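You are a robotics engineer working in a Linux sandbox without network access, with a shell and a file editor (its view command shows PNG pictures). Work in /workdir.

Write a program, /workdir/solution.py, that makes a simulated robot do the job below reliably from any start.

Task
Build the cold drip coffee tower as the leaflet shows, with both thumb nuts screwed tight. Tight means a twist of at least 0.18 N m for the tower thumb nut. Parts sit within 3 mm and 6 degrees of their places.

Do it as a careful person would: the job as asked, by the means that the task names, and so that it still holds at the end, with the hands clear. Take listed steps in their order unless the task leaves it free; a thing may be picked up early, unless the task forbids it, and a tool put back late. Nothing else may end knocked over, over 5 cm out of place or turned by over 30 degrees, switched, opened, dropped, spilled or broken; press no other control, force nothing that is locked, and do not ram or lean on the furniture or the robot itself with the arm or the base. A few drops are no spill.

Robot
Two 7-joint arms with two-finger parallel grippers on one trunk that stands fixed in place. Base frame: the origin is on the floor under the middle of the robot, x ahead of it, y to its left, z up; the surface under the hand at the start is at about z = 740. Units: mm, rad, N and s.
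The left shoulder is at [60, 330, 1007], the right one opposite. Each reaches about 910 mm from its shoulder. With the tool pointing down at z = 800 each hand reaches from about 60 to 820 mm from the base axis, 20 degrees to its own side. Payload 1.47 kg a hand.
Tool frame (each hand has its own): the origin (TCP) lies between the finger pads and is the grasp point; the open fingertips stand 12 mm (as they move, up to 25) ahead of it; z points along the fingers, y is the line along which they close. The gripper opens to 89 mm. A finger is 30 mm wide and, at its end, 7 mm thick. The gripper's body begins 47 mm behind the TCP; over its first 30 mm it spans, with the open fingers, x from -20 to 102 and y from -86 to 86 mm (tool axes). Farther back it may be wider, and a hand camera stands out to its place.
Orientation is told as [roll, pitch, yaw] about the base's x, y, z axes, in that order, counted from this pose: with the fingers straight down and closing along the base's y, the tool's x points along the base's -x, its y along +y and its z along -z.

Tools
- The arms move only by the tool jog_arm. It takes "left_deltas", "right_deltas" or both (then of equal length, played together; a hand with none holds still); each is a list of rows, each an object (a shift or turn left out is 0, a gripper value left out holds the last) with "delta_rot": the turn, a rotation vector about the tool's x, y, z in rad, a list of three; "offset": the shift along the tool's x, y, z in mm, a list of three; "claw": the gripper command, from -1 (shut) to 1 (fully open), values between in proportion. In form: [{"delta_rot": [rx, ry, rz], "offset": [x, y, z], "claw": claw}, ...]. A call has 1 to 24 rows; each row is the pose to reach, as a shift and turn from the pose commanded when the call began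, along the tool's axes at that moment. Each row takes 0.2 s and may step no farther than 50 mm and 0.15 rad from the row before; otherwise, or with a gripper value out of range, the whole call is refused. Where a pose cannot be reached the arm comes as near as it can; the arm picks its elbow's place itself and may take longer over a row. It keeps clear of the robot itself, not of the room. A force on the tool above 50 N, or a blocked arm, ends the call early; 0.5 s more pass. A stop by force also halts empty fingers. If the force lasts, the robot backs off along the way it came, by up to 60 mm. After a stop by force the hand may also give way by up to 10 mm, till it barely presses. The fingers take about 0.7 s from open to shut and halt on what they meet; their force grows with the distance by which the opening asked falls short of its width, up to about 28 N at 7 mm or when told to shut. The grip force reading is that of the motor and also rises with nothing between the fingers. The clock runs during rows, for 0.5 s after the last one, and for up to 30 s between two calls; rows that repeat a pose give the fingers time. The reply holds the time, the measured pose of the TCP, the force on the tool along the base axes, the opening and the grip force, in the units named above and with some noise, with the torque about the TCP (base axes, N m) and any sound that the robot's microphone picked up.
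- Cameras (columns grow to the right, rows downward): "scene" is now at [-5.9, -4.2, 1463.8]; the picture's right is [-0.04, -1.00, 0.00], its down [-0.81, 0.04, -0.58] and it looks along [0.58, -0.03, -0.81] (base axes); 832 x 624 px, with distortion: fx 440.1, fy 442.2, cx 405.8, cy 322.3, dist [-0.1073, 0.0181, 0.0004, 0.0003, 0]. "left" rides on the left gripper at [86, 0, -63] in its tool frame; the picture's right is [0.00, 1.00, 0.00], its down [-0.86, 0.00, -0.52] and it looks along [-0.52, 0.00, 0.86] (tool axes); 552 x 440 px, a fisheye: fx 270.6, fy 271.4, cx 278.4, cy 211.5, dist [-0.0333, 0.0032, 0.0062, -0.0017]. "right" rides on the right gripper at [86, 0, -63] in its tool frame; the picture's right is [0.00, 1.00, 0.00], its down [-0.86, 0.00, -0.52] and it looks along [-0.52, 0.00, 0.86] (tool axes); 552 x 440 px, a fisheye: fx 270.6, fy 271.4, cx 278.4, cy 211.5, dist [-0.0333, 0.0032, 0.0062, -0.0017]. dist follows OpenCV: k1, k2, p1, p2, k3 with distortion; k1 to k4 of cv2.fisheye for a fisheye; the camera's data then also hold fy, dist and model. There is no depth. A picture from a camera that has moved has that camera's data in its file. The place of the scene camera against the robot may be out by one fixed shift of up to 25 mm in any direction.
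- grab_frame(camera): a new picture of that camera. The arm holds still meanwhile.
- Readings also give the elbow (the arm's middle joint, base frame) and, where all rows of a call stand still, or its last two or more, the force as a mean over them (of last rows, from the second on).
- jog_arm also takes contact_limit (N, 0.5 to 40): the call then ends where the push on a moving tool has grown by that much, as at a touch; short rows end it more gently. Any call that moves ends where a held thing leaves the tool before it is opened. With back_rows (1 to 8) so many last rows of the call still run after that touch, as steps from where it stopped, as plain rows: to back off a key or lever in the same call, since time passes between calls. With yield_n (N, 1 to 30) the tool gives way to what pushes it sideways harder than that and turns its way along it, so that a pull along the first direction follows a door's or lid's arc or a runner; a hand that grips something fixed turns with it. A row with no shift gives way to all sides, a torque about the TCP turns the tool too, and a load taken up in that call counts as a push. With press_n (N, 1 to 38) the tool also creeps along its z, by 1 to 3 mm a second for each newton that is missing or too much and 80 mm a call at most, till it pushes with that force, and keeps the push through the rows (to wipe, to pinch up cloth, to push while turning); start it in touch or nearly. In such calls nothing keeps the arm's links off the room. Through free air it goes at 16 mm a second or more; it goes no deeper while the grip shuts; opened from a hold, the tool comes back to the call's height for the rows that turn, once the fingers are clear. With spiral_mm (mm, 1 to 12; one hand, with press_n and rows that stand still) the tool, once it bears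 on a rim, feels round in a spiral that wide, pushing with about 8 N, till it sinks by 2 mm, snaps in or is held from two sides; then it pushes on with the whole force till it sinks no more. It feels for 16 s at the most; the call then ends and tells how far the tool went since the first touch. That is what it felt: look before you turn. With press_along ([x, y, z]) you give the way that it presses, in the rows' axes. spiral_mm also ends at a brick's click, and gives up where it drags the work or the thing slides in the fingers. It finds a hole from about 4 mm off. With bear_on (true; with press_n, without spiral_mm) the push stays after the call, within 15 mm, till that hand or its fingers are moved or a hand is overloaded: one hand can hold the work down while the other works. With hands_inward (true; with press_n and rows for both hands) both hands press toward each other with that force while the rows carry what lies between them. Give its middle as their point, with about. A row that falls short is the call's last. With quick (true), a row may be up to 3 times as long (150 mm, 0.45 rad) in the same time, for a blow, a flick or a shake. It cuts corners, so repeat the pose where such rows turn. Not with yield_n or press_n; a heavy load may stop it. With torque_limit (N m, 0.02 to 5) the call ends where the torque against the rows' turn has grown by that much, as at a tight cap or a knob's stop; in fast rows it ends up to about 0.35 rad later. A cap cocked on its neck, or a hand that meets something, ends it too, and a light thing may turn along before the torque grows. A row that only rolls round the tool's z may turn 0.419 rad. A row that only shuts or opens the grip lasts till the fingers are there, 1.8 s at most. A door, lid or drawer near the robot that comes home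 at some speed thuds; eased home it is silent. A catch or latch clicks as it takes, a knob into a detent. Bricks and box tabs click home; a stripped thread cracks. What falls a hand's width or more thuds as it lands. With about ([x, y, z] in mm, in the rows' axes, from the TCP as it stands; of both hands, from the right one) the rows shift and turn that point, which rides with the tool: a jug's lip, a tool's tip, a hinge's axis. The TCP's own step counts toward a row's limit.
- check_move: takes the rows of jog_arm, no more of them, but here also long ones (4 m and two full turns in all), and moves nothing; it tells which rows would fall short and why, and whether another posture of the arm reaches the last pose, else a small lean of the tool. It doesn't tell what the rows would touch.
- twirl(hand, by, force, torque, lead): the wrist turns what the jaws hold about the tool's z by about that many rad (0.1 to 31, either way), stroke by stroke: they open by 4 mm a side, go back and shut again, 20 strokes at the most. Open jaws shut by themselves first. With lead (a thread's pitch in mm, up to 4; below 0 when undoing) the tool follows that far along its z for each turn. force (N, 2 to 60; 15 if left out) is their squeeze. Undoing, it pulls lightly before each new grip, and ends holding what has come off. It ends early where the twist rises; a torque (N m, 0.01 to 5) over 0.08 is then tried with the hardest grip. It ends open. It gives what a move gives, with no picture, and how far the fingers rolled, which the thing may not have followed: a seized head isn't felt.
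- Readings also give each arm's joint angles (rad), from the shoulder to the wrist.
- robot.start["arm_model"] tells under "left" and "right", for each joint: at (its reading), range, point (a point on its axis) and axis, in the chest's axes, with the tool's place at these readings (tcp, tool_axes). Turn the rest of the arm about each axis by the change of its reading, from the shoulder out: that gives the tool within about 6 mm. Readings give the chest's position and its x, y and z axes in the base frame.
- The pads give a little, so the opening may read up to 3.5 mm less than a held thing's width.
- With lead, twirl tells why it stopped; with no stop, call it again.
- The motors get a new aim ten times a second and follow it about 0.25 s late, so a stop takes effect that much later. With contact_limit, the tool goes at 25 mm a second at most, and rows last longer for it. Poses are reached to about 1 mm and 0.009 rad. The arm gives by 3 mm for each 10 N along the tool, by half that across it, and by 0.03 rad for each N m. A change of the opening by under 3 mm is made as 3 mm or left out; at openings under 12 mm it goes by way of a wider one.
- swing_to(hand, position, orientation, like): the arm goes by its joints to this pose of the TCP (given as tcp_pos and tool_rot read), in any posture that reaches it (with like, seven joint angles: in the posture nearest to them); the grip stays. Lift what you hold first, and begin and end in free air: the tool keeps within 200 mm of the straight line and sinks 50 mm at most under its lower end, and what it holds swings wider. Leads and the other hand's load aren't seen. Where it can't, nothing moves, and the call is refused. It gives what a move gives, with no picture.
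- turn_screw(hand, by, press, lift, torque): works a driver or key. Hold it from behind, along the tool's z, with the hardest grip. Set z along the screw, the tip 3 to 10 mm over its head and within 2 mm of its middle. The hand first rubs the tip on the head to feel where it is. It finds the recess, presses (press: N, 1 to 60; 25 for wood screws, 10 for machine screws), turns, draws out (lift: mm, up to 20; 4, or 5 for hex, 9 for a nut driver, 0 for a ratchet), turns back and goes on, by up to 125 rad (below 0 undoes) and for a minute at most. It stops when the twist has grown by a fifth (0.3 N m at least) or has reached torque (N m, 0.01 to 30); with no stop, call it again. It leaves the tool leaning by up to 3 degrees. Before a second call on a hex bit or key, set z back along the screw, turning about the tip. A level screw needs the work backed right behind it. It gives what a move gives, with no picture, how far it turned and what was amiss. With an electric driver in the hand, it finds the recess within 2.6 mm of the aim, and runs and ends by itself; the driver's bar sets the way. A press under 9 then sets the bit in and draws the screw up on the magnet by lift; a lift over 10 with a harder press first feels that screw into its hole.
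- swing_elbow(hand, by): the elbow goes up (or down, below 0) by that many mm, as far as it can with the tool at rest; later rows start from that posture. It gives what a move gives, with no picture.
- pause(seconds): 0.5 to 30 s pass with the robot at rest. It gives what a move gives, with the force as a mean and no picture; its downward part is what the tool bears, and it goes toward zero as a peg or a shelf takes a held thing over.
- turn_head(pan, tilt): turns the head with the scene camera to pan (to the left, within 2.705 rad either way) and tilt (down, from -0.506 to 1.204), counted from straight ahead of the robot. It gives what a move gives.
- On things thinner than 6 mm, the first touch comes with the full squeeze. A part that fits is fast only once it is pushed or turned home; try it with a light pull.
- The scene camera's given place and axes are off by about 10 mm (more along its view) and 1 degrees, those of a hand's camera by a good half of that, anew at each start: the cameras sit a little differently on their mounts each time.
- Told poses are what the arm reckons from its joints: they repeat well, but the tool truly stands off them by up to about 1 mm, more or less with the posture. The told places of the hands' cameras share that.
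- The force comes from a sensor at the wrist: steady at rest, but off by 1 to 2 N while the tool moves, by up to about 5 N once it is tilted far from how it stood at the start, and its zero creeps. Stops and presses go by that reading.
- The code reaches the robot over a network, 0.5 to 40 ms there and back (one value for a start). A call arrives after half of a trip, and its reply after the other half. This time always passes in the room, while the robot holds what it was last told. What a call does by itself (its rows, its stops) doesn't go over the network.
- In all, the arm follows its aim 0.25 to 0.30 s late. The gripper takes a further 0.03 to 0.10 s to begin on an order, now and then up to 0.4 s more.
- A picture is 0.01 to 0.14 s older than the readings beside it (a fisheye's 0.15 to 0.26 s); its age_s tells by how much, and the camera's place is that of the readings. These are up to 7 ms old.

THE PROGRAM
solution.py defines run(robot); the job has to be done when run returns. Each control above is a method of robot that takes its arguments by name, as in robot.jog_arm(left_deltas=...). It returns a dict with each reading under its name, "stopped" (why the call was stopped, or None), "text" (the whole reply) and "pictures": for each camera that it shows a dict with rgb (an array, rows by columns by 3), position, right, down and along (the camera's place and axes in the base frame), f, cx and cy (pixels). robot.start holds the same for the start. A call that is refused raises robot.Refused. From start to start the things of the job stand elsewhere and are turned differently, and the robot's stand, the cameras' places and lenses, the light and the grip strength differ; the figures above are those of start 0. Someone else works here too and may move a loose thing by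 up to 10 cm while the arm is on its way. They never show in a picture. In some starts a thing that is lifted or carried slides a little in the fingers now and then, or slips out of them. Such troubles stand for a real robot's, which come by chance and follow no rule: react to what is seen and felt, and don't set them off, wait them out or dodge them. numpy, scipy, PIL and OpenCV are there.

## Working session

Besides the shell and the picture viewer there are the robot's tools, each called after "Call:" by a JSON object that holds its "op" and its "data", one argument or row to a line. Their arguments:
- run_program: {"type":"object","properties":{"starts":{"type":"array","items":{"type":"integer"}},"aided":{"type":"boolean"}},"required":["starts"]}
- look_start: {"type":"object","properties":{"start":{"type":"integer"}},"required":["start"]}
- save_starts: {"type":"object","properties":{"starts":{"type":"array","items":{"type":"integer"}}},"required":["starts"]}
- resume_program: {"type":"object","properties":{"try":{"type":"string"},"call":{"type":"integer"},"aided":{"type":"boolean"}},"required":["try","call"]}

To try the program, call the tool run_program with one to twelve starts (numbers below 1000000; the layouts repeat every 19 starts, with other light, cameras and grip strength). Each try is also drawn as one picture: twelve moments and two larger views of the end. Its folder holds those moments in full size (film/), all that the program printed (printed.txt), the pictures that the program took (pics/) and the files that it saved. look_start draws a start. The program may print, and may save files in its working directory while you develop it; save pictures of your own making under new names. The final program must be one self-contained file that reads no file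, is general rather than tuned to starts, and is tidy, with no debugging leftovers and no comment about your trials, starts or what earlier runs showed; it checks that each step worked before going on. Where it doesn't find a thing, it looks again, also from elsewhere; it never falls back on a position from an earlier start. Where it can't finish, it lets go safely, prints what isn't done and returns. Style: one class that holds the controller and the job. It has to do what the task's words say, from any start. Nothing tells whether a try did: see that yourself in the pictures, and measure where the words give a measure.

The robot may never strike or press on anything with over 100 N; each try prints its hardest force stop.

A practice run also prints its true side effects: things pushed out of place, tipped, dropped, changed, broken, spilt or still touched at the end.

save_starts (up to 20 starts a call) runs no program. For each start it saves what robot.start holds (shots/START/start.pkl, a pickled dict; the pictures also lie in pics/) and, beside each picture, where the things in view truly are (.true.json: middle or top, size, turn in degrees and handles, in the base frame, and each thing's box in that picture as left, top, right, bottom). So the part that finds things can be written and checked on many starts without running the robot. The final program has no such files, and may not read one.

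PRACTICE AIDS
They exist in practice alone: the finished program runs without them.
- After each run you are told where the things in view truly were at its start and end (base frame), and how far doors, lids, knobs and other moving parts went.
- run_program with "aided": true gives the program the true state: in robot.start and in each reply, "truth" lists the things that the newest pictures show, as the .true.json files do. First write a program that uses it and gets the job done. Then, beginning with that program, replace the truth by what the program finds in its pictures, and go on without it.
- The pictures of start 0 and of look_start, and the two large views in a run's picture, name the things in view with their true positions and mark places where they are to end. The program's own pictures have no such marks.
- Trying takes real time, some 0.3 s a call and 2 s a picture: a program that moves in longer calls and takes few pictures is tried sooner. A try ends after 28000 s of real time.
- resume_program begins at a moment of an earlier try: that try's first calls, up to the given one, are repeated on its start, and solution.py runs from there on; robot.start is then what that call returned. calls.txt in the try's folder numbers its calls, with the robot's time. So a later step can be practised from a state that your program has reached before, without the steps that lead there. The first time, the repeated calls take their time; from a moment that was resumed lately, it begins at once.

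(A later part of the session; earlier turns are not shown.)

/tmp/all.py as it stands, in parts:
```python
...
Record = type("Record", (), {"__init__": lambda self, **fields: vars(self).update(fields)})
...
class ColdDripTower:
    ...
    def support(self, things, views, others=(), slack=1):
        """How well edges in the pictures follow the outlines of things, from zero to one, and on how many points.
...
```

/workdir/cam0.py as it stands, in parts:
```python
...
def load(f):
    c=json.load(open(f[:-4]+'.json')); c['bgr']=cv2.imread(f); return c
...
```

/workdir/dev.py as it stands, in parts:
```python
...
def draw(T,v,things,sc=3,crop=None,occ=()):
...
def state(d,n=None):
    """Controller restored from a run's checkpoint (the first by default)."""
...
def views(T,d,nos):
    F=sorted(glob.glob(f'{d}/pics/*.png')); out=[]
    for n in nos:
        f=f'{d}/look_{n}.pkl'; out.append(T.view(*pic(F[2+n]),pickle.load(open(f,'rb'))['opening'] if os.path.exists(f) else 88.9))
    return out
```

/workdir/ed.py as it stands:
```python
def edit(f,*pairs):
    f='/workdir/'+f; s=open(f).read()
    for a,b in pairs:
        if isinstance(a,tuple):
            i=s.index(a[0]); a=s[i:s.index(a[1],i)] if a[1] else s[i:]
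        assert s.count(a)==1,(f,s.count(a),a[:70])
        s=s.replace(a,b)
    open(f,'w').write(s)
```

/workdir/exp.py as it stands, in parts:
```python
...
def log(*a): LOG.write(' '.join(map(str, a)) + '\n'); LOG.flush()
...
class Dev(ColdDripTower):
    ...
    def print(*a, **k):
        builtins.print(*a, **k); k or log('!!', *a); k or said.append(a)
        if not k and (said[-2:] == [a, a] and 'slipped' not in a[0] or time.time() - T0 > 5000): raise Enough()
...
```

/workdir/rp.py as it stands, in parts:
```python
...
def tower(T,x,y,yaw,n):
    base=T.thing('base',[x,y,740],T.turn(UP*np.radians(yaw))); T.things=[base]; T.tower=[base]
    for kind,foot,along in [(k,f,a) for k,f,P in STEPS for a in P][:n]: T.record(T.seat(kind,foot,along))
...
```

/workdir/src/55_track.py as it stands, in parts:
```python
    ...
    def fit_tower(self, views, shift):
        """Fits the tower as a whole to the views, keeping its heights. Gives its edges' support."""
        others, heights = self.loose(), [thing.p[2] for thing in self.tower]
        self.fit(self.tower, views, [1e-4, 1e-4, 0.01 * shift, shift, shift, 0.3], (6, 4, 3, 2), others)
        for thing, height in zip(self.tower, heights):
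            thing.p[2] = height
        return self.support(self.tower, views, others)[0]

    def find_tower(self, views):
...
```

```bash
cd /workdir && cat src/40_arm.py
```

```text
    # ------------------------------------------------------------------ poses and joints

    @staticmethod
    def axes(poses):
        """Tool axes of poses. The camera looks toward yaw, and a positive tilt leans the fingers that way too."""
        return Rotation.from_euler("ZXY", np.asarray(poses)[..., [3, 5, 4]] * [1, 1, -1]).as_matrix() @ TOOL_DOWN

    def bearing(self, hand, points):
        offset = points[..., :2] - self.arms[hand].points[0, :2]
        return np.arctan2(offset[..., 1], offset[..., 0])

    def pose_of(self, hand, p, R):
        """Poses from places and axes, with the yaw counted so that turning between two of them avoids the wrist's stop."""
        yaw, roll, pitch = Rotation.from_matrix(R @ TOOL_DOWN).as_euler("ZXY").T
        yaw = self.bearing(hand, p) + (yaw - self.bearing(hand, p)) % (2 * np.pi)
        return np.concatenate([p, np.stack([yaw, -pitch, roll], -1)], -1)

    def pose(self, hand):
        """The measured pose of a hand."""
        R = Rotation.from_euler("xyz", self.reading[hand + "_tool_rot"]).as_matrix() @ TOOL_DOWN
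        return self.pose_of(hand, np.array(self.reading[hand + "_tcp_pos"], float), R)

    def sided(self, hand, pose):
        """A pose given for the left hand and above the table, for this hand."""
        x, y, z, yaw, tilt, roll = pose
        return np.array([x, y * SIDE[hand], self.table + z, np.pi + (yaw - np.pi) * SIDE[hand], tilt, roll])

    @staticmethod
    def raised(poses, by):
        return poses + np.multiply.outer(by, [0, 0, 1, 0, 0, 0])

    @staticmethod
    def between(path, step, angle):
        """Poses along straight lines through the poses of a path, without its first."""
        poses = []
        for a, b in zip(path, path[1:]):
            count = max(1, int(np.ceil(max(np.linalg.norm((b - a)[:3]) / step, np.linalg.norm((b - a)[3:]) / angle))))
            poses += [a + (b - a) * (i + 1) / count for i in range(count)]
        return np.array(poses)

    @staticmethod
    def arm_model(model, chest):
        axes = np.array(model["axis"], float)
        return Record(at=np.array(model["at"]), limits=np.array(model["range"]).T, points=np.add(model["point"], chest),
                      axes=axes / np.linalg.norm(axes, axis=1, keepdims=True), tcp=np.add(model["tcp"], chest),
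                      R=Rotation.from_matrix(np.transpose(model["tool_axes"])).as_matrix())

    def forward(self, hand, joints):
        """For rows of joint angles the tool's place and axes, and the places and axes of the joints."""
        arm, points, axes = self.arms[hand], [], []
        R, shift = np.tile(np.eye(3), (len(joints), 1, 1)), np.zeros((len(joints), 3))
        for point, axis, angles in zip(arm.points, arm.axes, (joints - arm.at).T):
            points.append(R @ point + shift)
            axes.append(R @ axis)
            R = R @ self.turn(np.outer(angles, axis))
            shift = points[-1] - R @ point
        return R @ arm.tcp + shift, R @ arm.R, np.stack(points, 1), np.stack(axes, 1)

    def inverse(self, hand, poses):
        """Joint angles for poses, with the elbow up, and whether they reach these poses."""
        arm, wanted = self.arms[hand], self.axes(poses)
        joints = np.tile([0, 0.3, 0, 1.7, 0, 1.1, 0], (len(poses), 1))
        joints[:, 0] = self.bearing(hand, poses) * arm.axes[0, 2]
        for i in range(32):
            p, R, points, axes = self.forward(hand, joints)
            error = np.c_[(poses[:, :3] - p) / 300, Rotation.from_matrix(wanted @ R.transpose(0, 2, 1)).as_rotvec()]
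            jacobian = np.concatenate([np.cross(axes, p[:, None] - points) / 300, axes], 2)
            drift = -joints * [0, 0, 0.5, 0, 0.1, 0, 0] * (i < 24)
            rest = error - (drift[:, None] @ jacobian)[:, 0]
            step = drift + (jacobian @ np.linalg.solve(jacobian.transpose(0, 2, 1) @ jacobian + 1e-3 * np.eye(6), rest[..., None]))[..., 0]
            joints += step * 0.4 / np.maximum(np.abs(step).max(1, keepdims=True), 0.4)
            joints[:, 6] = (joints[:, 6] + np.pi) % (2 * np.pi) - np.pi
            joints[:, :6] = np.clip(joints[:, :6], arm.limits[0, :6] + 0.08, arm.limits[1, :6] - 0.08)
        return joints, np.linalg.norm(error, axis=1) < 0.003

    def strain(self, hand, poses, bodies):
        """How awkward poses are for an arm; infinite where its wrist could flip over or its links come near the bodies."""
        joints, reached = self.inverse(hand, poses)
        points = self.forward(hand, joints)[2]
        elbow, wrist, flange = points[:, 3], points[:, 5], poses[:, :3] - 200 * self.axes(poses)[:, :, 2]
        links = np.stack([elbow + (wrist - elbow) * share for share in (0.4, 0.6, 0.8, 1)] + [(wrist + flange) / 2], 1)
        stretch = np.linalg.norm(wrist - self.arms[hand].points[1], axis=1)
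        bent = (joints[:, 5] > 0.25) & (np.abs(joints[:, 4]) < 1.75) & (np.abs(joints[:, 6]) < 2.9)
        fine = reached & bent & (self.gap(links, bodies, 80.0).min(1) > 62) & (stretch < LONGEST_STRETCH)
        strain = (np.maximum(np.abs(joints[:, 6]) - 1.5, 0) ** 2 / 2 + np.maximum(0.5 - joints[:, 5], 0) * 2
                  + np.abs(joints[:, 4]) * 0.3 + np.abs(joints[:, 2]) + np.maximum(stretch - LONGEST_STRETCH + 20, 0) / 25)
        return np.where(fine, strain, np.inf)

    # ------------------------------------------------------------------ room to move

    def gap(self, points, bodies, beyond):
        """Distance of points from the bodies, the table, the clutter and the walls that may stand beside the table."""
        gap = np.minimum(self.distance(points, bodies, beyond), points[..., 2] - self.table)
        if self.top is not None:
            for edge in self.top[np.abs(self.top[:, 1]) > 0.95]:
                gap = np.minimum(gap, 95 - points[..., :2] @ edge[:2] - edge[2])
        if self.clutter is not None:
            index = (points - CLUTTER_LOW - self.table * UP).reshape(-1, 3).T / CLUTTER_STEP
            gap = np.minimum(gap, ndimage.map_coordinates(self.clutter, index, order=1, mode="nearest").reshape(gap.shape) - 3)
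        return gap

    def room(self, poses, opening, bodies, load=None):
        """For each pose the room to spare around the fingertips and the load, the fingers, and the rest of the hand."""
        opening = round(opening)
        if opening not in self.skins:
            solids = self.gripper(opening)
            self.skins[opening] = np.vstack([self.skin(solids[:9], 9.0), self.skin(solids[9:], 6.0)])
        points = self.skins[opening]
        zone = np.digitize(self.fingertip(opening) - points[:, 2], [11, 48])
        if load is not None:
            carried = self.skin(load.thing.solids, 9.0) @ load.R.T + load.p
            points, zone = np.vstack([points, carried]), np.r_[zone, np.zeros(len(carried))]
        gap = self.gap(points @ self.axes(poses).transpose(0, 2, 1) + poses[:, None, :3], bodies, 20.0)
        return np.stack([gap[:, zone == i].min(1) - margin for i, margin in enumerate((1.2, 3.0, 4.0))], 1)

    def obstacles(self, hand, but=None):
        """The known things and the other hand, as it stands when parked."""
        park = self.sided(self.other(hand), PARK)
        parked = Record(solids=np.array([box(-70, 120, -95, 95, -420, 20)]), p=park[:3], R=self.axes(park))
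        return self.others(but) + [parked]

    @staticmethod
    def other(hand):
        return "right" if hand == "left" else "left"

    def route(self, hand, start, end, opening, bodies, load=None, ceiling=np.inf):
        """The lowest free way between two poses as the list of its corners, without the start; or None."""
        def lifted(pose, height, pull):
            bearing = self.bearing(hand, pose)
            return np.r_[pose[:2] - pull * np.array([np.cos(bearing), np.sin(bearing)]), max(height, pose[2]), pose[3:]]

        def leg_free(near, far):
            """Straight over an end of the way there may be little room, but there has to be more off to its side."""
            poses = self.between([near, far], 10, 1)
            aside = np.linalg.norm((poses - near)[:, :2], axis=1)
            return (self.room(poses, opening, bodies, load).min(1) > np.minimum(aside / 2 - 1, 12)).all()

        heights = [0] + [h for h in self.table + np.arange(130, 411, 35) if min(start[2], end[2]) < h <= ceiling]
        for pulls, height in itertools.product(((0, 0), (0, 70), (70, 0), (70, 70), (150, 150)), heights):
            path = [start, lifted(start, height, pulls[0]), lifted(end, height, pulls[1]), end]
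            across = np.vstack([path[1], self.between(path[1:3], 20, 0.14)])
            if (self.room(across, opening, bodies, load).min() > 12 and leg_free(start, path[1]) and leg_free(end, path[2])
                    and np.isfinite(self.strain(hand, self.between(path, 40, 0.3)[1:], bodies)).all()):
                return [b for a, b in zip(path, path[1:]) if np.abs(a - b).max() > 1e-6] or [end]
        return None

    # ------------------------------------------------------------------ moving

    def rows(self, origin, poses):
        R = self.axes(origin)
        turns = Rotation.from_matrix(R.T @ self.axes(poses)).as_rotvec()
        return [{"offset": offset.tolist(), "delta_rot": turn.tolist()} for offset, turn in zip((poses[:, :3] - origin[:3]) @ R, turns)]

    def can_follow(self, hand, path):
        """Asks the robot whether the arm would get through the corners of a path from where it is."""
        start = self.pose(hand)
        try:
            reply = self.robot.check_move(**{hand + "_deltas": self.rows(start, self.between([start] + path, 1000, 1.0))})
        except self.robot.Refused:
            return False
        return "would fall short" not in reply["text"]

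    def note(self, reply):
        """Takes a reply's readings over, and moves what is held along with the tool."""
        self.reading = reply
        if self.load is not None:
            pose = self.pose(self.load.hand)
            self.load.thing.p, self.load.thing.R = pose[:3] + self.axes(pose) @ self.load.p, self.axes(pose) @ self.load.R

    def width(self, hand):
        return self.reading[hand + "_grip_width"]

    def go(self, hand, path, step=40.0, touch=None):
        """Moves a hand through the corners of a path. With touch it stops at that force, and tells whether it did."""
        origin, poses = self.pose(hand), []
        for leg in zip([origin] + path, path):
            leg = np.array(leg)
            leg[0, 3] += 2 * np.pi * np.trunc((leg[1, 3] - leg[0, 3]) / 6.1)
            poses += list(self.between(leg, step, 0.13)) + [leg[1]]
        for chunk in np.array_split(poses, -(-len(poses) // 24)):
            self.note(self.robot.jog_arm(**{hand + "_deltas": self.rows(origin, chunk)}, **({"contact_limit": touch} if touch else {})))
            if self.load is not None and not self.holds():
                raise Trouble(f"the {self.load.thing.kind} slipped out of the fingers")
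            if self.reading["stopped"]:
                if touch:
                    return True
                raise Trouble(f"a move was stopped: {self.reading['stopped']}")
            origin, reached = chunk[-1], self.pose(hand)
            if np.linalg.norm((reached - origin)[:3]) > 10 or Rotation.from_matrix(self.axes(reached).T @ self.axes(origin)).magnitude() > 0.08:
                raise Trouble(f"the {hand} arm fell short of a pose")
        return False

    def lift(self, hand, by, step=25.0, touch=None):
        return self.go(hand, [self.raised(self.pose(hand), by)], step, touch)

    def set_fingers(self, hand, opening):
        row = {"claw": min(2 * opening / FULLY_OPEN - 1, 1.0)}
        self.note(self.robot.jog_arm(**{hand + "_deltas": [row, row]}))

    def holds(self):
        """Whether the fingers still stand at the width of their load."""
        return -4.0 < self.width(self.load.hand) - self.load.width < 2.5

    def way(self, hand, end):
        """The corners of a free way on which a hand can take its load to a pose."""
        path = self.route(hand, self.pose(hand), end, self.width(hand), self.obstacles(hand), self.load)
        if path is None:
            raise Trouble(f"there is no free way for the {hand} hand")
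        return path

    def low_way(self, hand, end):
        """Like way, but with the load kept low until it is near the end, so that it would not fall far."""
        here, bodies = self.pose(hand), self.obstacles(hand)
        length = np.linalg.norm((end - here)[:2])
        for height, near in itertools.product(self.table + np.arange(95, 411, 35), (130, 180)):
            turn = end + (here - end) * near / max(length, near)
            turn[2] = max(height, here[2])
            if (length > near + 30 and turn[2] < end[2] - 30 and self.room(
                    self.raised(turn, np.arange(0, end[2] - turn[2], 20)), self.width(hand), bodies, self.load).min() > 15):
                first = self.route(hand, here, turn, self.width(hand), bodies, self.load, height)
                second = first and self.route(hand, turn, end, self.width(hand), bodies, self.load)
                if second:
                    return first + second
        return self.way(hand, end)

    def swing(self, hand, pose):
        """Takes an arm to a pose in free air by its joints, into the posture that the planning assumes."""
        angles = Rotation.from_matrix(self.axes(pose) @ TOOL_DOWN).as_euler("xyz")
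        joints = self.inverse(hand, pose[None])[0][0]
        self.note(self.robot.swing_to(hand=hand, position=pose[:3].tolist(), orientation=angles.tolist(), like=joints.tolist()))

    def park(self, hand):
        park = self.sided(hand, PARK)
        if np.abs(self.pose(hand) - park).max() > 3:
            self.go(hand, self.way(hand, park))
            self.swing(hand, park)

    def look(self, hand):
        view = self.view(hand, self.robot.grab_frame(camera=hand)["pictures"][hand], self.width(hand))
        view.carried = [self.copy(self.load.thing)] if self.load else []
        return view
```

```bash
cd /workdir && export OMP_NUM_THREADS=1 && python - <<'E'
import glob,re,collections,numpy as np
S=collections.defaultdict(list)
for f in sorted(glob.glob('runs/02[3457]_start*/log.txt')):
    k=None
    for l in open(f):
        if l.startswith('== '): k=l.split()[1]
        m=re.search(r'fit_tower.* s([\d.]+) n(\d+)',l)
        if m: S[k].append((float(m[1]),f.split('/')[1]))
for k,v in S.items(): v.sort(); print(k,len(v),v[:5],np.median([a for a,b in v]))
E
n=$(grep -n 'MOVED tower post \[336' runs/027_start125/log.txt | cut -d: -f1); sed -n "$((n-42)),$((n+8))p" runs/027_start125/log.txt | cut -c1-170 | grep -v "^  load\|fit_tower\|^  seat"
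python - <<'E'
from rp import *
d='runs/027_start109'; T=state(d); L=pickle.load(open(f'{d}/look_101.pkl','rb'))
T.things=[Record(**t) for t in L['things']]; T.tower=[T.things[i] for i in L['tower']]; T.mount=L['mount']
v=views(T,d,[101])[0]
fl=[t for t in T.things if t.kind=='flask']
cv2.imwrite('pics/m.png',draw(T,v,T.tower,2,None,fl))
E
```

```text
beaker 86 [(0.42, '023_start28'), (0.46, '023_start37'), (0.47, '024_start56'), (0.52, '027_start123'), (0.52, '027_start132')] 0.705
funnel 94 [(0.4, '023_start19'), (0.41, '027_start134'), (0.43, '023_start31'), (0.46, '023_start28'), (0.46, '025_start39')] 0.62
post 374 [(0.46, '023_start31'), (0.46, '024_start27'), (0.46, '025_start46'), (0.46, '027_start119'), (0.47, '023_start31')] 0.61
plate 193 [(0.41, '023_start19'), (0.41, '023_start19'), (0.41, '025_start41'), (0.42, '023_start19'), (0.42, '023_start34')] 0.57
cup 94 [(0.34, '027_start132'), (0.42, '025_start46'), (0.43, '025_start46'), (0.44, '027_start109'), (0.45, '023_start34')] 0.585
basket 94 [(0.42, '023_start19'), (0.44, '027_start132'), (0.45, '025_start75'), (0.47, '024_start23'), (0.47, '027_start127')] 0.57
spreader 95 [(0.15, '024_start56'), (0.39, '023_start34'), (0.39, '025_start54'), (0.39, '027_start126'), (0.42, '023_start28')] 0.56
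survey 151 [(0.26, '024_start22'), (0.32, '024_start56'), (0.36, '025_start49'), (0.38, '023_start34'), (0.38, '025_start49')] 0.57
nut 187 [(0.36, '025_start54'), (0.38, '024_start38'), (0.38, '024_start38'), (0.4, '025_start54'), (0.4, '025_start75')] 0.53
flask 94 [(0.2, '023_start33'), (0.22, '027_start109'), (0.34, '025_start52'), (0.39, '025_start52'), (0.42, '027_start109')] 0.57
lid 95 [(0.44, '023_start31'), (0.44, '025_start50'), (0.45, '023_start31'), (0.45, '025_start51'), (0.45, '027_start126')] 0.57
nozzle 86 [(0.29, '027_start109'), (0.33, '023_start33'), (0.33, '025_start52'), (0.33, '027_start109'), (0.35, '023_start33')] 0.53
   #276 jog_arm r t534 [416.8, 105.7, 1031.8] [0.007, 0.0, -2.321] F[0.0, -0.4, -0.1] w20.0 8.0 
   #277 jog_arm r t539 [417.3, 105.0, 1010.4] [0.0, 0.005, -2.321] F[-0.2, -0.5, 0.0] w20.0 4.5 
  sink to 929.8 -> [417.  105.4 929.4] False
   #278 jog_arm r t544 [416.7, 105.1, 935.3] [0.0, 0.005, -2.321] F[0.0, -0.3, -0.2] w20.0 9.0 
  sink to 854.0 -> [416.4 105.5 854.3] False
   #279 jog_arm r t546 [416.8, 105.3, 927.8] [0.0, 0.005, -2.321] F[0.0, -0.4, 0.3] w20.0 4.5 stopped in row 12 (right hand): the force on the tool change
  sink to 836.0 -> [416.5 105.7 846.8] True
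   #280 jog_arm r t548 [416.8, 105.2, 927.8] [0.0, 0.005, -2.321] F[0.0, -0.6, -0.2] w30.0   q[0.171, 0.475, 0.859, 1.707, -0.393, 1.136, 0.323]
   #281 jog_arm r t549 [416.2, 104.8, 962.8] [0.0, 0.005, -2.321] F[-0.1, -0.4, -0.4] w30.0   q[0.168, 0.438, 0.873, 1.648, -0.356, 1.216, 0.298]
   #282 pic right no.58
   #283 jog_arm r t551 [416.2, 104.7, 1053.4] [0.0, 0.005, -2.321] F[0.0, -0.3, -0.2] w30.0   q[0.211, 0.407, 0.878, 1.414, -0.312, 1.459, 0.262]
  sits post[417.  105.2 847.1]t0.1 s0.55 n66
   #284 jog_arm r t555 [299.9, -399.0, 1101.8] [0.002, -0.003, -3.14] F[0.1, -0.5, -0.2] w30.0   q[-0.363, -0.763, 0.051, 2.286, 0.031, 1.621, -0.326]
   #285 swing_to r t556 [300.2, -400.2, 1099.6] [0.002, -0.003, -3.14] F[0.4, -0.5, -0.4] w30.0   q[-0.279, -0.761, -0.002, 2.292, -0.003, 1.614, -0.281]
== post 107 66.0 call 285 real 953
   #286 check 'every row is in reach'
   #287 check 'every row is in reach'
pick left post[585.4 369.9 749.8]t90.0 tilt 80 grasp [36.9  0.  29.3] open 37.6 pick [618.84 372.26 772.23   3.21  -0.17   0.  ] place [302.24  83.95 772.12   1.57  -0.17
   #288 jog_arm l t619 [618.7, 371.7, 842.5] [0.003, 0.176, -3.072] F[0.4, 0.4, -0.4] w57.7   q[-0.194, 0.347, 0.122, 2.028, -0.066, 0.592, 0.04]
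   #289 jog_arm l t620 [618.6, 371.8, 842.4] [0.003, 0.176, -3.072] F[0.4, 0.3, -0.4] w37.7   q[-0.194, 0.347, 0.122, 2.028, -0.066, 0.592, 0.04]
   #290 pic left no.59
  confirm post[662.  375.3 748.8]t89.0 s0.34 n72
  confirm post[661.8 374.8 749.7]t89.9 s0.36 n66
   #291 jog_arm l t621 [621.1, 372.9, 837.3] [0.004, 0.176, -3.081] F[0.1, 0.2, -0.7] w37.7   q[-0.195, 0.365, 0.122, 2.021, -0.066, 0.583, 0.028]
   #292 jog_arm l t625 [620.2, 373.0, 772.3] [-0.005, 0.173, -3.082] F[0.1, 0.0, -0.6] w37.7 6.0 
   #293 jog_arm l t626 [620.3, 373.1, 772.4] [-0.005, 0.173, -3.082] F[0.2, 0.1, -0.4] w20.0   q[-0.171, 0.499, 0.093, 2.039, -0.105, 0.436, 0.059]
   #294 jog_arm l t628 [620.3, 373.3, 842.5] [-0.005, 0.173, -3.08] F[0.3, 0.1, -0.5] w20.0   q[-0.185, 0.354, 0.113, 2.018, -0.072, 0.599, 0.035]
   #295 jog_arm l t632 [449.8, 219.2, 974.5] [0.053, 0.173, 2.339] F[0.2, 0.3, -0.5] w20.0   q[-0.017, -0.309, 0.209, 2.36, 0.248, 0.988, -0.747]
   #296 jog_arm l t635 [301.7, 84.4, 841.9] [0.103, 0.175, 1.587] F[0.0, 0.3, 0.0] w20.0   q[0.314, -0.237, 0.403, 2.683, 0.466, 0.693, -1.218]
   #297 pic left no.60
   #298 jog_arm l t636 [302.3, 83.0, 838.4] [0.103, 0.175, 1.587] F[0.2, 0.3, -0.2] w20.0   q[0.314, -0.222, 0.407, 2.681, 0.466, 0.681, -1.216]
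   #299 jog_arm l t640 [302.1, 83.1, 780.4] [0.103, 0.175, 1.587] F[0.2, 0.1, -0.5] w20.0 9.0 
  sink to 756.8 -> [300.1  42.6 757.1] False
   #300 jog_arm l t643 [302.4, 83.0, 772.7] [0.103, 0.175, 1.588] F[0.5, 0.2, 0.2] w20.0 4.5 stopped in row 11 (left hand): the force on the tool changed
  sink to 738.8 -> [300.5  42.5 749.4] True
   #301 jog_arm l t644 [302.4, 83.0, 772.7] [0.103, 0.175, 1.588] F[0.3, 0.1, 0.0] w29.2   q[0.326, 0.014, 0.424, 2.71, 0.492, 0.415, -1.265]
   #302 jog_arm l t646 [302.3, 83.4, 807.6] [0.103, 0.175, 1.588] F[0.4, 0.3, -0.5] w29.2   q[0.323, -0.12, 0.414, 2.702, 0.48, 0.557, -1.239]
   #303 pic left no.61
?? MOVED tower post [336. 102. 777.] -> [300.  80. 750.] t90 call 303
   #304 jog_arm l t647 [302.4, 83.2, 842.9] [0.101, 0.168, 1.588] F[0.3, 0.1, -0.1] w29.2   q[0.318, -0.234, 0.403, 2.674, 0.45, 0.698, -1.199]
   #305 jog_arm l t650 [299.6, 400.3, 1099.5] [0.0, -0.002, -3.14] F[0.1, 0.0, -0.6] w29.2   q[-0.387, -0.766, 0.061, 2.293, 0.042, 1.616, -0.34]
   #306 swing_to l t651 [300.4, 400.4, 1100.3] [-0.002, -0.001, 3.142] F[0.0, 0.5, -0.2] w29.2   q[-0.291, -0.761, 0.005, 2.29, 0.002, 1.614, -0.288]
== survey 306
   #307 jog_arm l t653 [359.6, 469.9, 1059.8] [0.003, 0.25, -3.138] F[0.7, 0.1, -0.3] w29.2   q[-0.304, -0.71, -0.157, 2.443, 0.005, 1.176, -0.433]
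   #308 pic left no.62
   #309 jog_arm l t655 [590.0, 469.0, 1059.9] [0.002, 0.452, 3.142] F[-0.1, 0.0, -0.3] w29.2   q[-0.171, -0.084, -0.122, 2.025, 0.171, 0.771, -0.391]
   #310 pic left no.63
```

View /workdir/pics/m.png

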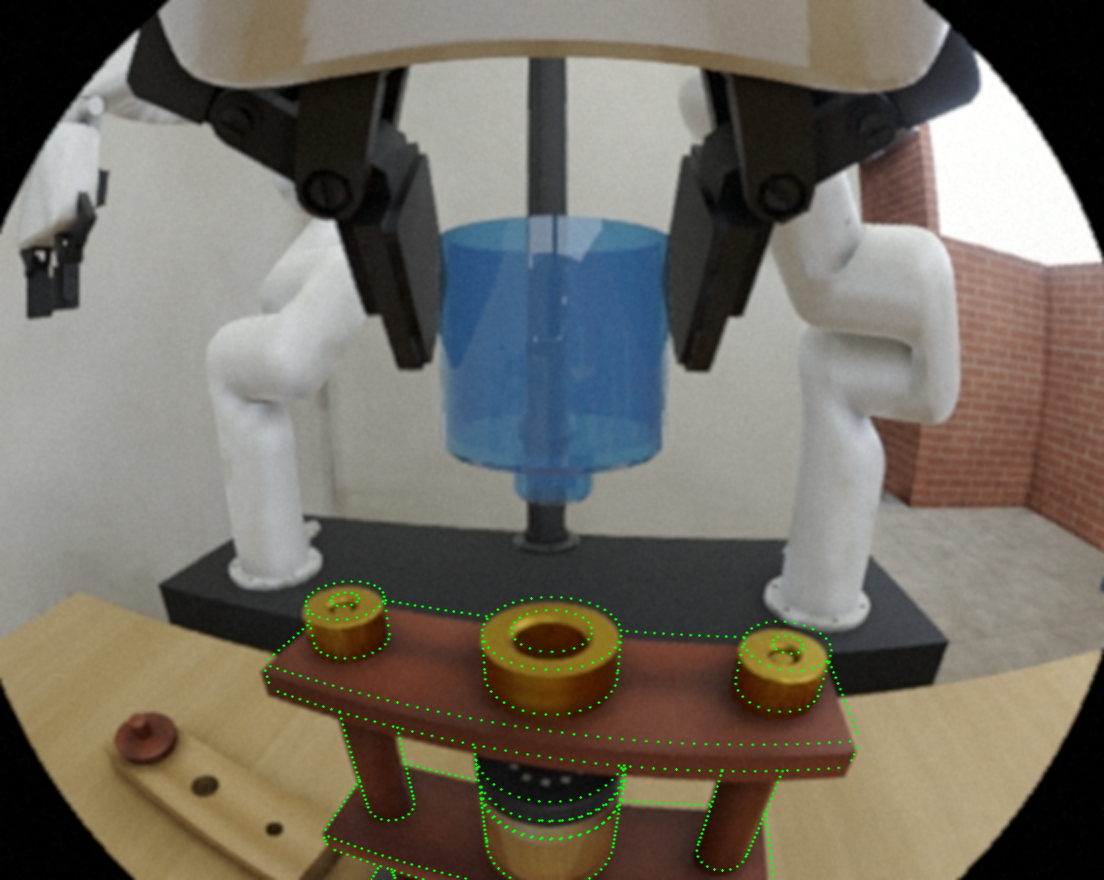

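```bash
cd /workdir && export OMP_NUM_THREADS=1 && python - <<'E'
from ed import edit
edit('src/55_track.py',('''        for thing, height in zip(self.tower, heights):
            thing.p[2] = height
        return self.support(self.tower, views, others)[0]
''','''        score = self.support(self.tower, views, others)[0]
        for thing, height in zip(self.tower, heights):
            thing.p[2] = height
        return score
'''))
E
python - <<'E'
from rp import *
for r,n in (('027_start109',101),):
  d='runs/'+r; 
  for off in ((0,0),(5,0),(0,5),(12,0),(-12,0),(0,12),(30,0),(0,30),(-30,0),(20,20)):
    T=state(d); L=pickle.load(open(f'{d}/look_{n}.pkl','rb'))
    T.things=[Record(**t) for t in L['things']]; T.tower=[T.things[i] for i in L['tower']]; T.mount=L['mount']
    v=views(T,d,[n])[0]; v.carried=[t for t in T.things if t.kind=='flask']; T.things.remove(v.carried[0])
    for t in T.tower: t.p=t.p+[*off,0]
    print(off,round(T.fit_tower([v],3.0),2),T.tower[-1].p)
E
sed -n 108,175p runs/027_start134/log.txt | cut -c1-200 | grep -v "fit_tower\|^  seat"
```

```text
(0, 0) 0.39 [453.14  74.73 914.  ]
(5, 0) 0.39 [453.18  74.76 914.  ]
(0, 5) 0.19 [455.32  78.96 914.  ]
(12, 0) 0.14 [464.21  74.6  914.  ]
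(-12, 0) 0.08 [437.64  75.39 914.  ]
(0, 12) 0.07 [452.62  86.87 914.  ]
(30, 0) 0.07 [481.72  76.19 914.  ]
(0, 30) 0.1 [450.68 106.28 914.  ]
(-30, 0) 0.09 [420.22  76.14 914.  ]
(20, 20) 0.06 [472.1  95.9 914. ]
  confirm beaker[810.4 -88.3 740. ]t0.0 s0.48 n126
   #90 jog_arm r t203 [804.9, -91.1, 861.9] [-0.002, -0.422, 0.523] F[0.3, -0.1, -0.2] w72.0   q[0.19, 0.97, 0.176, 1.042, -0.059, 0.726, 2.915]
   #91 jog_arm r t207 [806.0, -91.6, 796.8] [-0.002, -0.422, 0.532] F[0.2, -0.1, 0.2] w72.0 6.0 
   #92 jog_arm r t209 [805.9, -91.5, 797.4] [0.005, -0.415, 0.53] F[0.2, -0.2, 0.5] w54.0   q[0.175, 1.08, 0.204, 1.035, -0.096, 0.637, 2.911]
   #93 jog_arm r t210 [806.0, -91.4, 867.4] [0.005, -0.415, 0.53] F[0.3, -0.1, -0.5] w54.0   q[0.18, 0.979, 0.199, 1.009, -0.073, 0.761, 2.909]
   #94 jog_arm r t214 [685.5, -129.7, 938.5] [0.003, -0.417, 1.654] F[0.1, 0.0, -0.9] w54.0   q[-0.211, 0.721, 0.59, 1.281, 0.038, 1.164, 1.716]
   #95 jog_arm r t218 [615.2, -152.0, 939.0] [0.0, -0.413, -3.138] F[-0.1, 0.0, -0.6] w54.0   q[-0.009, 0.96, 0.674, 0.782, -0.354, 1.899, 0.469]
   #96 pic right no.34
  load [17.   0.6 54.7] change [-1.3  0.6  0. ] True s0.00 tilt 0.4 true off [ 0.4  0.6 -0.6] t0
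   #97 jog_arm r t221 [616.4, -150.7, 885.1] [0.004, -0.426, -3.142] F[-0.4, 0.1, -0.4] w54.0 8.0 
   #98 jog_arm r t224 [616.0, -150.5, 825.2] [0.004, -0.426, -3.142] F[-0.3, 0.0, -0.2] w54.0 8.0 
   #99 pic right no.35
  load [15.4  0.5 55.4] change [-1.6 -0.1  0.7] True s0.00 tilt 0.4 true off [ 1.7  1.2 -0.9] t1
   #100 jog_arm r t226 [618.0, -149.7, 826.2] [0.007, -0.417, 3.142] F[-0.3, 0.0, -0.6] w54.0 8.0 
   #101 pic right no.36
  load [15.   0.5 55.6] change [-0.4  0.   0.1] True s0.00 tilt 0.3 true off [ 1.9  0.5 -0.8] t0
   #102 jog_arm r t228 [617.8, -150.9, 826.1] [-0.003, -0.416, -3.138] F[-0.2, 0.1, -0.4] w54.0 8.0 
   #103 jog_arm r t230 [618.6, -151.3, 819.5] [-0.003, -0.416, -3.138] F[-0.3, 0.3, 0.3] w54.0 4.5 stopped in row 10 (right hand): the force on the tool change
  sink to 748.2 -> [ 609.8 -151.7  762.6] True
   #104 jog_arm r t232 [618.6, -151.3, 819.5] [-0.003, -0.416, -3.138] F[-0.3, 0.1, 0.5] w54.0 4.5 stopped in row 4 (right hand): the force on the tool changed
  sink to 745.0 -> [ 609.8 -151.7  762.6] True
   #105 jog_arm r t233 [619.6, -150.6, 822.1] [-0.003, -0.416, -3.138] F[-0.3, 0.0, -0.6] w54.0   q[-0.077, 1.038, 0.67, 1.019, -0.396, 1.621, 0.483]
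   #106 jog_arm r t235 [619.4, -150.6, 819.6] [-0.002, -0.416, -3.138] F[-0.2, 0.1, 0.5] w54.0 4.5 stopped in row 7 (right hand): the force on the tool changed
  sink to 745.0 -> [ 610.6 -151.   762.7] True
   #107 jog_arm r t236 [619.4, -150.5, 822.4] [-0.003, -0.416, -3.138] F[-0.4, 0.1, -0.4] w54.0   q[-0.075, 1.037, 0.668, 1.021, -0.394, 1.62, 0.483]
   #108 jog_arm r t238 [619.2, -150.3, 819.5] [-0.002, -0.416, -3.138] F[-0.2, 0.0, 0.5] w54.0 4.5 stopped in row 7 (right hand): the force on the tool changed
  sink to 745.0 -> [ 610.4 -150.7  762.6] True
   #109 jog_arm r t240 [618.0, -150.3, 822.4] [-0.003, -0.416, -3.138] F[-0.3, 0.0, -0.7] w54.0   q[-0.079, 1.031, 0.667, 1.031, -0.391, 1.614, 0.483]
   #110 jog_arm r t242 [618.2, -150.0, 819.5] [-0.003, -0.414, -3.138] F[-0.4, 0.3, 0.5] w54.0 4.5 stopped in row 7 (right hand): the force on the tool changed
  sink to 745.0 -> [ 609.6 -150.4  762.6] True
   #111 jog_arm r t243 [617.5, -151.6, 822.0] [-0.005, -0.422, -3.136] F[-0.2, 0.0, -0.4] w54.0   q[-0.075, 1.037, 0.663, 1.023, -0.386, 1.623, 0.478]
   #112 jog_arm r t245 [617.4, -152.2, 817.7] [-0.005, -0.422, -3.138] F[-0.2, 0.1, 0.3] w54.0 4.5 stopped in row 10 (right hand): the force on the tool change
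  sink to 745.0 -> [ 608.3 -152.5  760.9] True
   #113 jog_arm r t247 [617.4, -152.1, 817.7] [-0.004, -0.422, -3.138] F[-0.3, 0.0, 0.5] w54.0 4.5 stopped in row 4 (right hand): the force on the tool changed
  sink to 745.0 -> [ 608.3 -152.4  760.9] True
   #114 jog_arm r t248 [618.3, -152.3, 820.1] [-0.005, -0.422, -3.136] F[-0.4, 0.2, -0.6] w54.0   q[-0.073, 1.038, 0.656, 1.019, -0.384, 1.621, 0.475]
   #115 jog_arm r t250 [618.4, -152.1, 819.6] [-0.005, -0.422, -3.138] F[-0.5, -0.1, 0.6] w54.0 4.5 stopped in row 5 (right hand): the force on the tool changed
  sink to 745.0 -> [ 609.3 -152.4  762.8] True
   #116 jog_arm r t251 [617.4, -151.0, 821.2] [-0.005, -0.423, -3.137] F[-0.5, 0.0, -0.2] w54.0   q[-0.072, 1.035, 0.656, 1.023, -0.382, 1.621, 0.476]
   #117 jog_arm r t254 [618.0, -150.8, 813.7] [-0.005, -0.422, -3.138] F[-0.5, 0.2, 0.5] w54.0 4.5 stopped in row 12 (right hand): the force on the tool change
  sink to 745.0 -> [ 608.9 -151.1  756.9] True
  centre [ 608.9 -151.1  756.9] -> [ 608.9 -151.1  756.9] axis [ 609.4 -151.   740. ]
   #118 jog_arm r t255 [618.0, -150.8, 813.6] [-0.005, -0.422, -3.138] F[-0.4, 0.2, 0.1] w63.9   q[-0.07, 1.044, 0.649, 1.026, -0.382, 1.607, 0.476]
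   #119 jog_arm r t257 [618.2, -151.0, 848.5] [-0.005, -0.422, -3.138] F[-0.3, -0.1, -0.2] w63.9   q[-0.058, 1.009, 0.651, 0.981, -0.363, 1.679, 0.471]
   #120 pic right no.37
  sits beaker[ 609.7 -151.2  756.3]t0.4 s0.45 n105
!! Setback: there is no free way for the right hand
== clear 120
   #121 jog_arm r t263 [616.3, -150.9, 972.5] [-0.011, -0.419, -3.142] F[-0.4, -0.3, 0.3] w63.9   q[0.154, 1.077, 0.518, 0.386, -0.286, 2.11, 0.403]
!! Setback: the right arm fell short of a pose
== clear 121
   #122 jog_arm r t266 [300.1, -400.7, 1099.8] [0.004, 0.003, -3.137] F[0.3, -0.3, 0.0] w63.9   q[-0.576, -0.785, 0.173, 2.293, 0.12, 1.621, -0.452]
   #123 swing_to r t267 [300.3, -400.5, 1099.4] [0.004, 0.002, -3.137] F[0.0, -0.1, 0.0] w63.9   q[-0.283, -0.766, 0.002, 2.295, -0.003, 1.609, -0.288]
== survey 123
   #124 jog_arm l t269 [360.3, 470.5, 1059.8] [0.002, 0.248, 3.138] F[0.0, 0.2, -0.1] w88.8   q[-0.281, -0.707, -0.175, 2.44, -0.01, 1.178, -0.428]
   #125 pic left no.38
   #126 jog_arm l t274 [480.3, 299.0, 1059.8] [0.0, -0.002, -1.634] F[0.1, 0.2, 0.0] w88.8   q[-0.635, -0.248, 0.625, 1.981, 0.148, 1.365, 1.45]
   #127 pic left no.39
   #128 jog_arm l t277 [619.7, 150.1, 1060.3] [-0.005, 0.455, 3.133] F[0.2, 0.6, -0.1] w88.8   q[-0.433, 0.079, 0.815, 1.862, -0.3, 0.819, 0.522]
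   #129 pic left no.40
   #130 jog_arm l t280 [469.9, 199.7, 1060.4] [0.002, 0.1, 1.644] F[0.1, -0.1, -0.1] w88.8   q[-0.476, -0.251, 0.648, 1.984, 0.255, 1.344, -1.395]
   #131 pic left no.41
```

```bash
cd /workdir && python - <<'E'
import glob,re,collections,numpy as np
S=collections.defaultdict(list); P=collections.defaultdict(list)
for f in sorted(glob.glob('runs/027_start*/log.txt')):
    k=None;i=0;n=0
    for l in open(f):
        if l.startswith('== '):
            if k and n: P[k].append(n)
            k=l.split()[1]; i=0; n=0
        if l.startswith('  sink'): n+=1
        m=re.search(r'true off \[(.*?)\]',l)
        if m and k not in('clear',):
            v=np.array(m[1].split(),float); S[k,min(i,2)].append(np.r_[np.hypot(*v[:2]),v[2]]); i+=1
for k in sorted(S): v=np.array(S[k]); print(k,len(v),'xy med %.1f max %.1f  z mean %.1f maxabs %.1f'%(np.median(v[:,0]),v[:,0].max(),v[:,1].mean(),abs(v[:,1]).max()))
for k,v in P.items(): print(k,sorted(v))
E
```

```text
('basket', 0) 11 xy med 0.9 max 1.7  z mean -0.6 maxabs 1.3
('basket', 1) 11 xy med 0.9 max 1.9  z mean -0.6 maxabs 1.6
('beaker', 0) 12 xy med 0.7 max 2.1  z mean 0.1 maxabs 1.1
('beaker', 1) 12 xy med 0.9 max 2.1  z mean 0.3 maxabs 1.0
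('beaker', 2) 3 xy med 0.7 max 2.0  z mean 0.3 maxabs 1.4
('cup', 0) 13 xy med 0.7 max 2.5  z mean 0.2 maxabs 1.0
('cup', 1) 11 xy med 0.6 max 2.6  z mean 0.1 maxabs 1.0
('flask', 0) 11 xy med 1.5 max 2.1  z mean -0.1 maxabs 1.3
('flask', 1) 10 xy med 1.1 max 2.5  z mean 0.0 maxabs 1.2
('funnel', 0) 12 xy med 1.0 max 1.4  z mean 0.0 maxabs 1.0
('funnel', 1) 12 xy med 0.6 max 1.2  z mean 0.0 maxabs 1.0
('lid', 0) 10 xy med 0.9 max 2.3  z mean -0.0 maxabs 0.7
('lid', 1) 10 xy med 0.9 max 2.5  z mean 0.2 maxabs 1.4
('nozzle', 0) 11 xy med 0.9 max 1.9  z mean -0.2 maxabs 1.0
('nozzle', 1) 10 xy med 1.2 max 1.6  z mean -0.2 maxabs 1.1
('nut', 0) 22 xy med 33.8 max 258.0  z mean -16.6 maxabs 46.8
('nut', 1) 22 xy med 1.9 max 68.0  z mean -20.1 maxabs 74.1
('nut', 2) 6 xy med 65.1 max 66.6  z mean -20.5 maxabs 31.1
('plate', 0) 22 xy med 0.9 max 2.3  z mean -0.0 maxabs 1.4
('plate', 1) 22 xy med 1.1 max 2.1  z mean -0.1 maxabs 1.1
('plate', 2) 6 xy med 1.1 max 1.6  z mean -0.6 maxabs 1.4
('post', 0) 46 xy med 1.0 max 2.9  z mean 0.3 maxabs 1.5
('post', 1) 44 xy med 1.0 max 2.8  z mean 0.4 maxabs 2.0
('spreader', 0) 11 xy med 0.9 max 2.6  z mean 0.5 maxabs 1.2
('spreader', 1) 11 xy med 1.1 max 2.1  z mean 0.8 maxabs 1.6
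('survey', 0) 5 xy med 0.6 max 1.5  z mean -0.1 maxabs 0.7
('survey', 1) 5 xy med 1.1 max 1.9  z mean 0.2 maxabs 1.1
beaker [1, 1, 1, 1, 1, 1, 4, 4, 4, 5, 5, 9]
funnel [1, 1, 1, 1, 1, 1, 1, 1, 1, 1, 1, 1]
post [2, 3, 3, 3, 3, 3, 3, 3, 3, 3, 3, 3, 3, 3, 3, 3, 3, 3, 3, 3, 3, 3, 3, 3, 3, 4, 4, 4, 4, 4, 4, 4, 4, 4, 4, 4, 4, 4, 4, 4, 4, 4, 4, 4, 4, 6]
plate [2, 2, 2, 2, 2, 3, 3, 3, 3, 4, 4, 4, 4, 4, 4, 4, 4, 4, 5, 13, 20, 26]
cup [1, 1, 1, 1, 1, 1, 1, 1, 2, 2, 6]
basket [2, 2, 2, 2, 2, 2, 2, 2, 2, 2, 2]
spreader [1, 1, 1, 1, 1, 1, 1, 1, 1, 1, 1]
nut [1, 1, 1, 1, 1, 1, 1, 1, 1, 1, 1, 1, 1, 1, 1, 1, 3, 3, 3, 3, 3, 3]
nozzle [1, 1, 1, 1, 1, 1, 1, 1, 1, 2, 3]
clear [2, 2]
flask [1, 1, 2, 2, 2, 2, 2, 2, 2, 5]
lid [1, 1, 1, 1, 1, 1, 1, 1, 1, 1]
survey [2, 6, 6, 9, 12]
```

```bash
cd /workdir && python - <<'E'
import glob,re
for f in sorted(glob.glob('runs/027_start*/log.txt')):
    blocks=open(f).read().split('\n== ')
    for b in blocks:
        if b.startswith('plate') and b.count('  sink')>=13:
            print(f,b.split('\n')[0])
            for l in b.split('\n'):
                if l.startswith(('pick','  load','  seat')): print('   ',l[:170])
            print('   ',' '.join(re.search(r'\[(.*?)\]',l)[1].replace('  ',' ').replace(' ',',')+l[-5:].strip()[0]+' ' for l in b.split('\n') if l.startswith('  sink')))
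E
```

```text
runs/027_start125/log.txt plate 97 0 call 137 real 563
    pick right plate[ 580.2 -295.6  740. ]t0.0 tilt 0 grasp [-15.   0.  25.] open 70 pick [ 581.   -280.67  765.01    4.66    0.      0.  ] place [496.67 124.43 862.     3.37
      load [-15.2   0.7  24.9] change [-0.4  0.7 -0.2] True s0.00 tilt 0.2 true off [ 1.   0.7 -0.7] t0
      seat [481.2 120.8 837. ] yaw 0.232
      load [-15.1   0.9  24.7] change [ 0.   0.1 -0.2] True s0.00 tilt 0.3 true off [ 1.8  0.9 -0.2] t0
      seat [481.2 120.7 837. ] yaw 0.232
    481.1,121.4,932.8T  481.,121.4,932.7T  481.8,120.7,932.9T  481.4,121.2,933.,T  481.4,121.5,932.8T  480.8,121.5,932.8T  481.,121.7,932.7T  480.4,121.5,932.6T  481.7,120.8,932.8T  481.6,121.1,932.8T  481.6,122.,933.6T  481.3,122.4,933.,T  481.4,122.2,933.1T  480.7,121.8,932.7T  480.8,121.9,932.7T  480.2,121.5,932.8T  480.,121.1,932.8T  480.8,120.4,915.,F  480.5,120.7,844.1F  481.3,121.3,837.3T 
runs/027_start132/log.txt plate 97 0 call 134 real 578
    pick right nozzle[ 807.3 -119.9  750. ]t0.0 tilt 24 grasp [19.  0. 45.] open 56 pick [ 806.37 -119.74  798.87    6.09    0.42    0.  ] place [499.15 160.35 788.87   5.89 
      load [18.8  0.3 44.8] change [-0.   0.3 -0.2] True s0.00 tilt 0.2 true off [ 1.3 -0.8 -0.6] t0
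    pick right flask[ 729.6 -261.3  750. ]t0.0 tilt 0 grasp [ 0.   0.  64.5] open 72 pick [ 729.57 -261.33  814.45    3.34   -0.      0.  ] place [ 660.   -220.    804.45    
      load [-1.6 -0.7 64.1] change [-1.2 -0.7 -0.3] True s0.00 tilt 0.2 true off [ 1.6 -0.4  0.1] t0
    pick right plate[ 711.5 -343.2  740. ]t0.0 tilt 0 grasp [-15.   0.  25.] open 70 pick [ 705.13 -356.73  765.01    1.13   -0.      0.  ] place [636.13 -32.98 862.01   1.63
      load [-14.9   0.1  24.3] change [-0.3  0.1 -0.7] True s0.00 tilt 0.2 true off [ 0.2 -0.9 -0.2] t0
      seat [636.3 -16.6 837. ] yaw 1.629
      load [-14.6   0.1  24.8] change [ 0.4 -0.   0.5] True s0.00 tilt 0.2 true off [ 0.2 -0.3 -0.5] t0
      seat [636.1 -16.7 837. ] yaw 1.629
      load [-14.8   0.1  24.7] change [-0.2  0.1 -0.1] True s0.00 tilt 0.8 true off [ 0.6 -0.7  0.1] t1
      seat [635.6 -17.3 837. ] yaw 1.624
      load [-14.7   0.4  24.8] change [0.1 0.2 0.1] True s0.00 tilt 0.2 true off [ 0.5 -1.2 -0.6] t0
      seat [635.6 -17.2 837. ] yaw 1.623
    499.3,160.3,747.,F  500.,160.8,740.3T  ,659.8,-219.6,746.2F  ,659.9,-219.6,740.1T  636.3,-16.4,932.,F  636.3,-16.8,930.9T  636.5,-16.6,933.2T  636.7,-16.6,933.2T  636.1,-16.4,933.6T  636.2,-16.4,932.9T  635.7,-16.2,933.1T  636.2,-16.4,933.4T  636.7,-16.7,932.5T  637.8,-16.7,933.2T  636.7,-16.5,932.8T  636.4,-16.3,932.8T  636.7,-16.8,932.5T  635.6,-15.9,932.8T  635.2,-16.2,933.2T  635.5,-16.2,932.7T  636.3,-17.9,931.6T  636.4,-17.6,931.8T  635.4,-17.4,930.4F  635.5,-17.6,909.3F  635.4,-17.4,843.8F  635.9,-17.1,837.2T 
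runs/027_start134/log.txt plate 182 0 call 378 real 1168
    pick right plate[ 671.6 -507.7  740. ]t0.0 tilt 0 grasp [ 0.  0. 25.] open 70 pick [ 671.63 -507.73  765.01    4.41   -0.     -0.  ] place [ 608.94 -150.71  947.01    4.7
      load [-0.5 -1.  24.7] change [ 0.4 -1.  -0.3] True s0.00 tilt 0.3 true off [ 0.9  1.2 -0.8] t0
      seat [ 609.4 -151.3  922. ] yaw 1.570
      load [-0.4 -0.8 24.7] change [ 0.1  0.2 -0. ] True s0.00 tilt 0.1 true off [1.1 0.6 0.1] t0
      seat [ 609.4 -151.3  922. ] yaw 1.569
    ,610.3,-151.7,932.2F  ,610.1,-151.1,927.3T  ,610.,-150.8,926.3T  ,610.2,-150.8,927.3T  ,609.7,-151.2,927.7T  ,610.3,-150.8,927.3T  ,610.1,-151.3,926.7T  ,609.7,-151.6,927.4T  ,610.1,-151.4,925.6T  ,610.2,-151.3,925.1T  ,610.1,-151.2,924.8T  ,610.,-151.2,925.,T  ,610.1,-151.2,924.2T 
```

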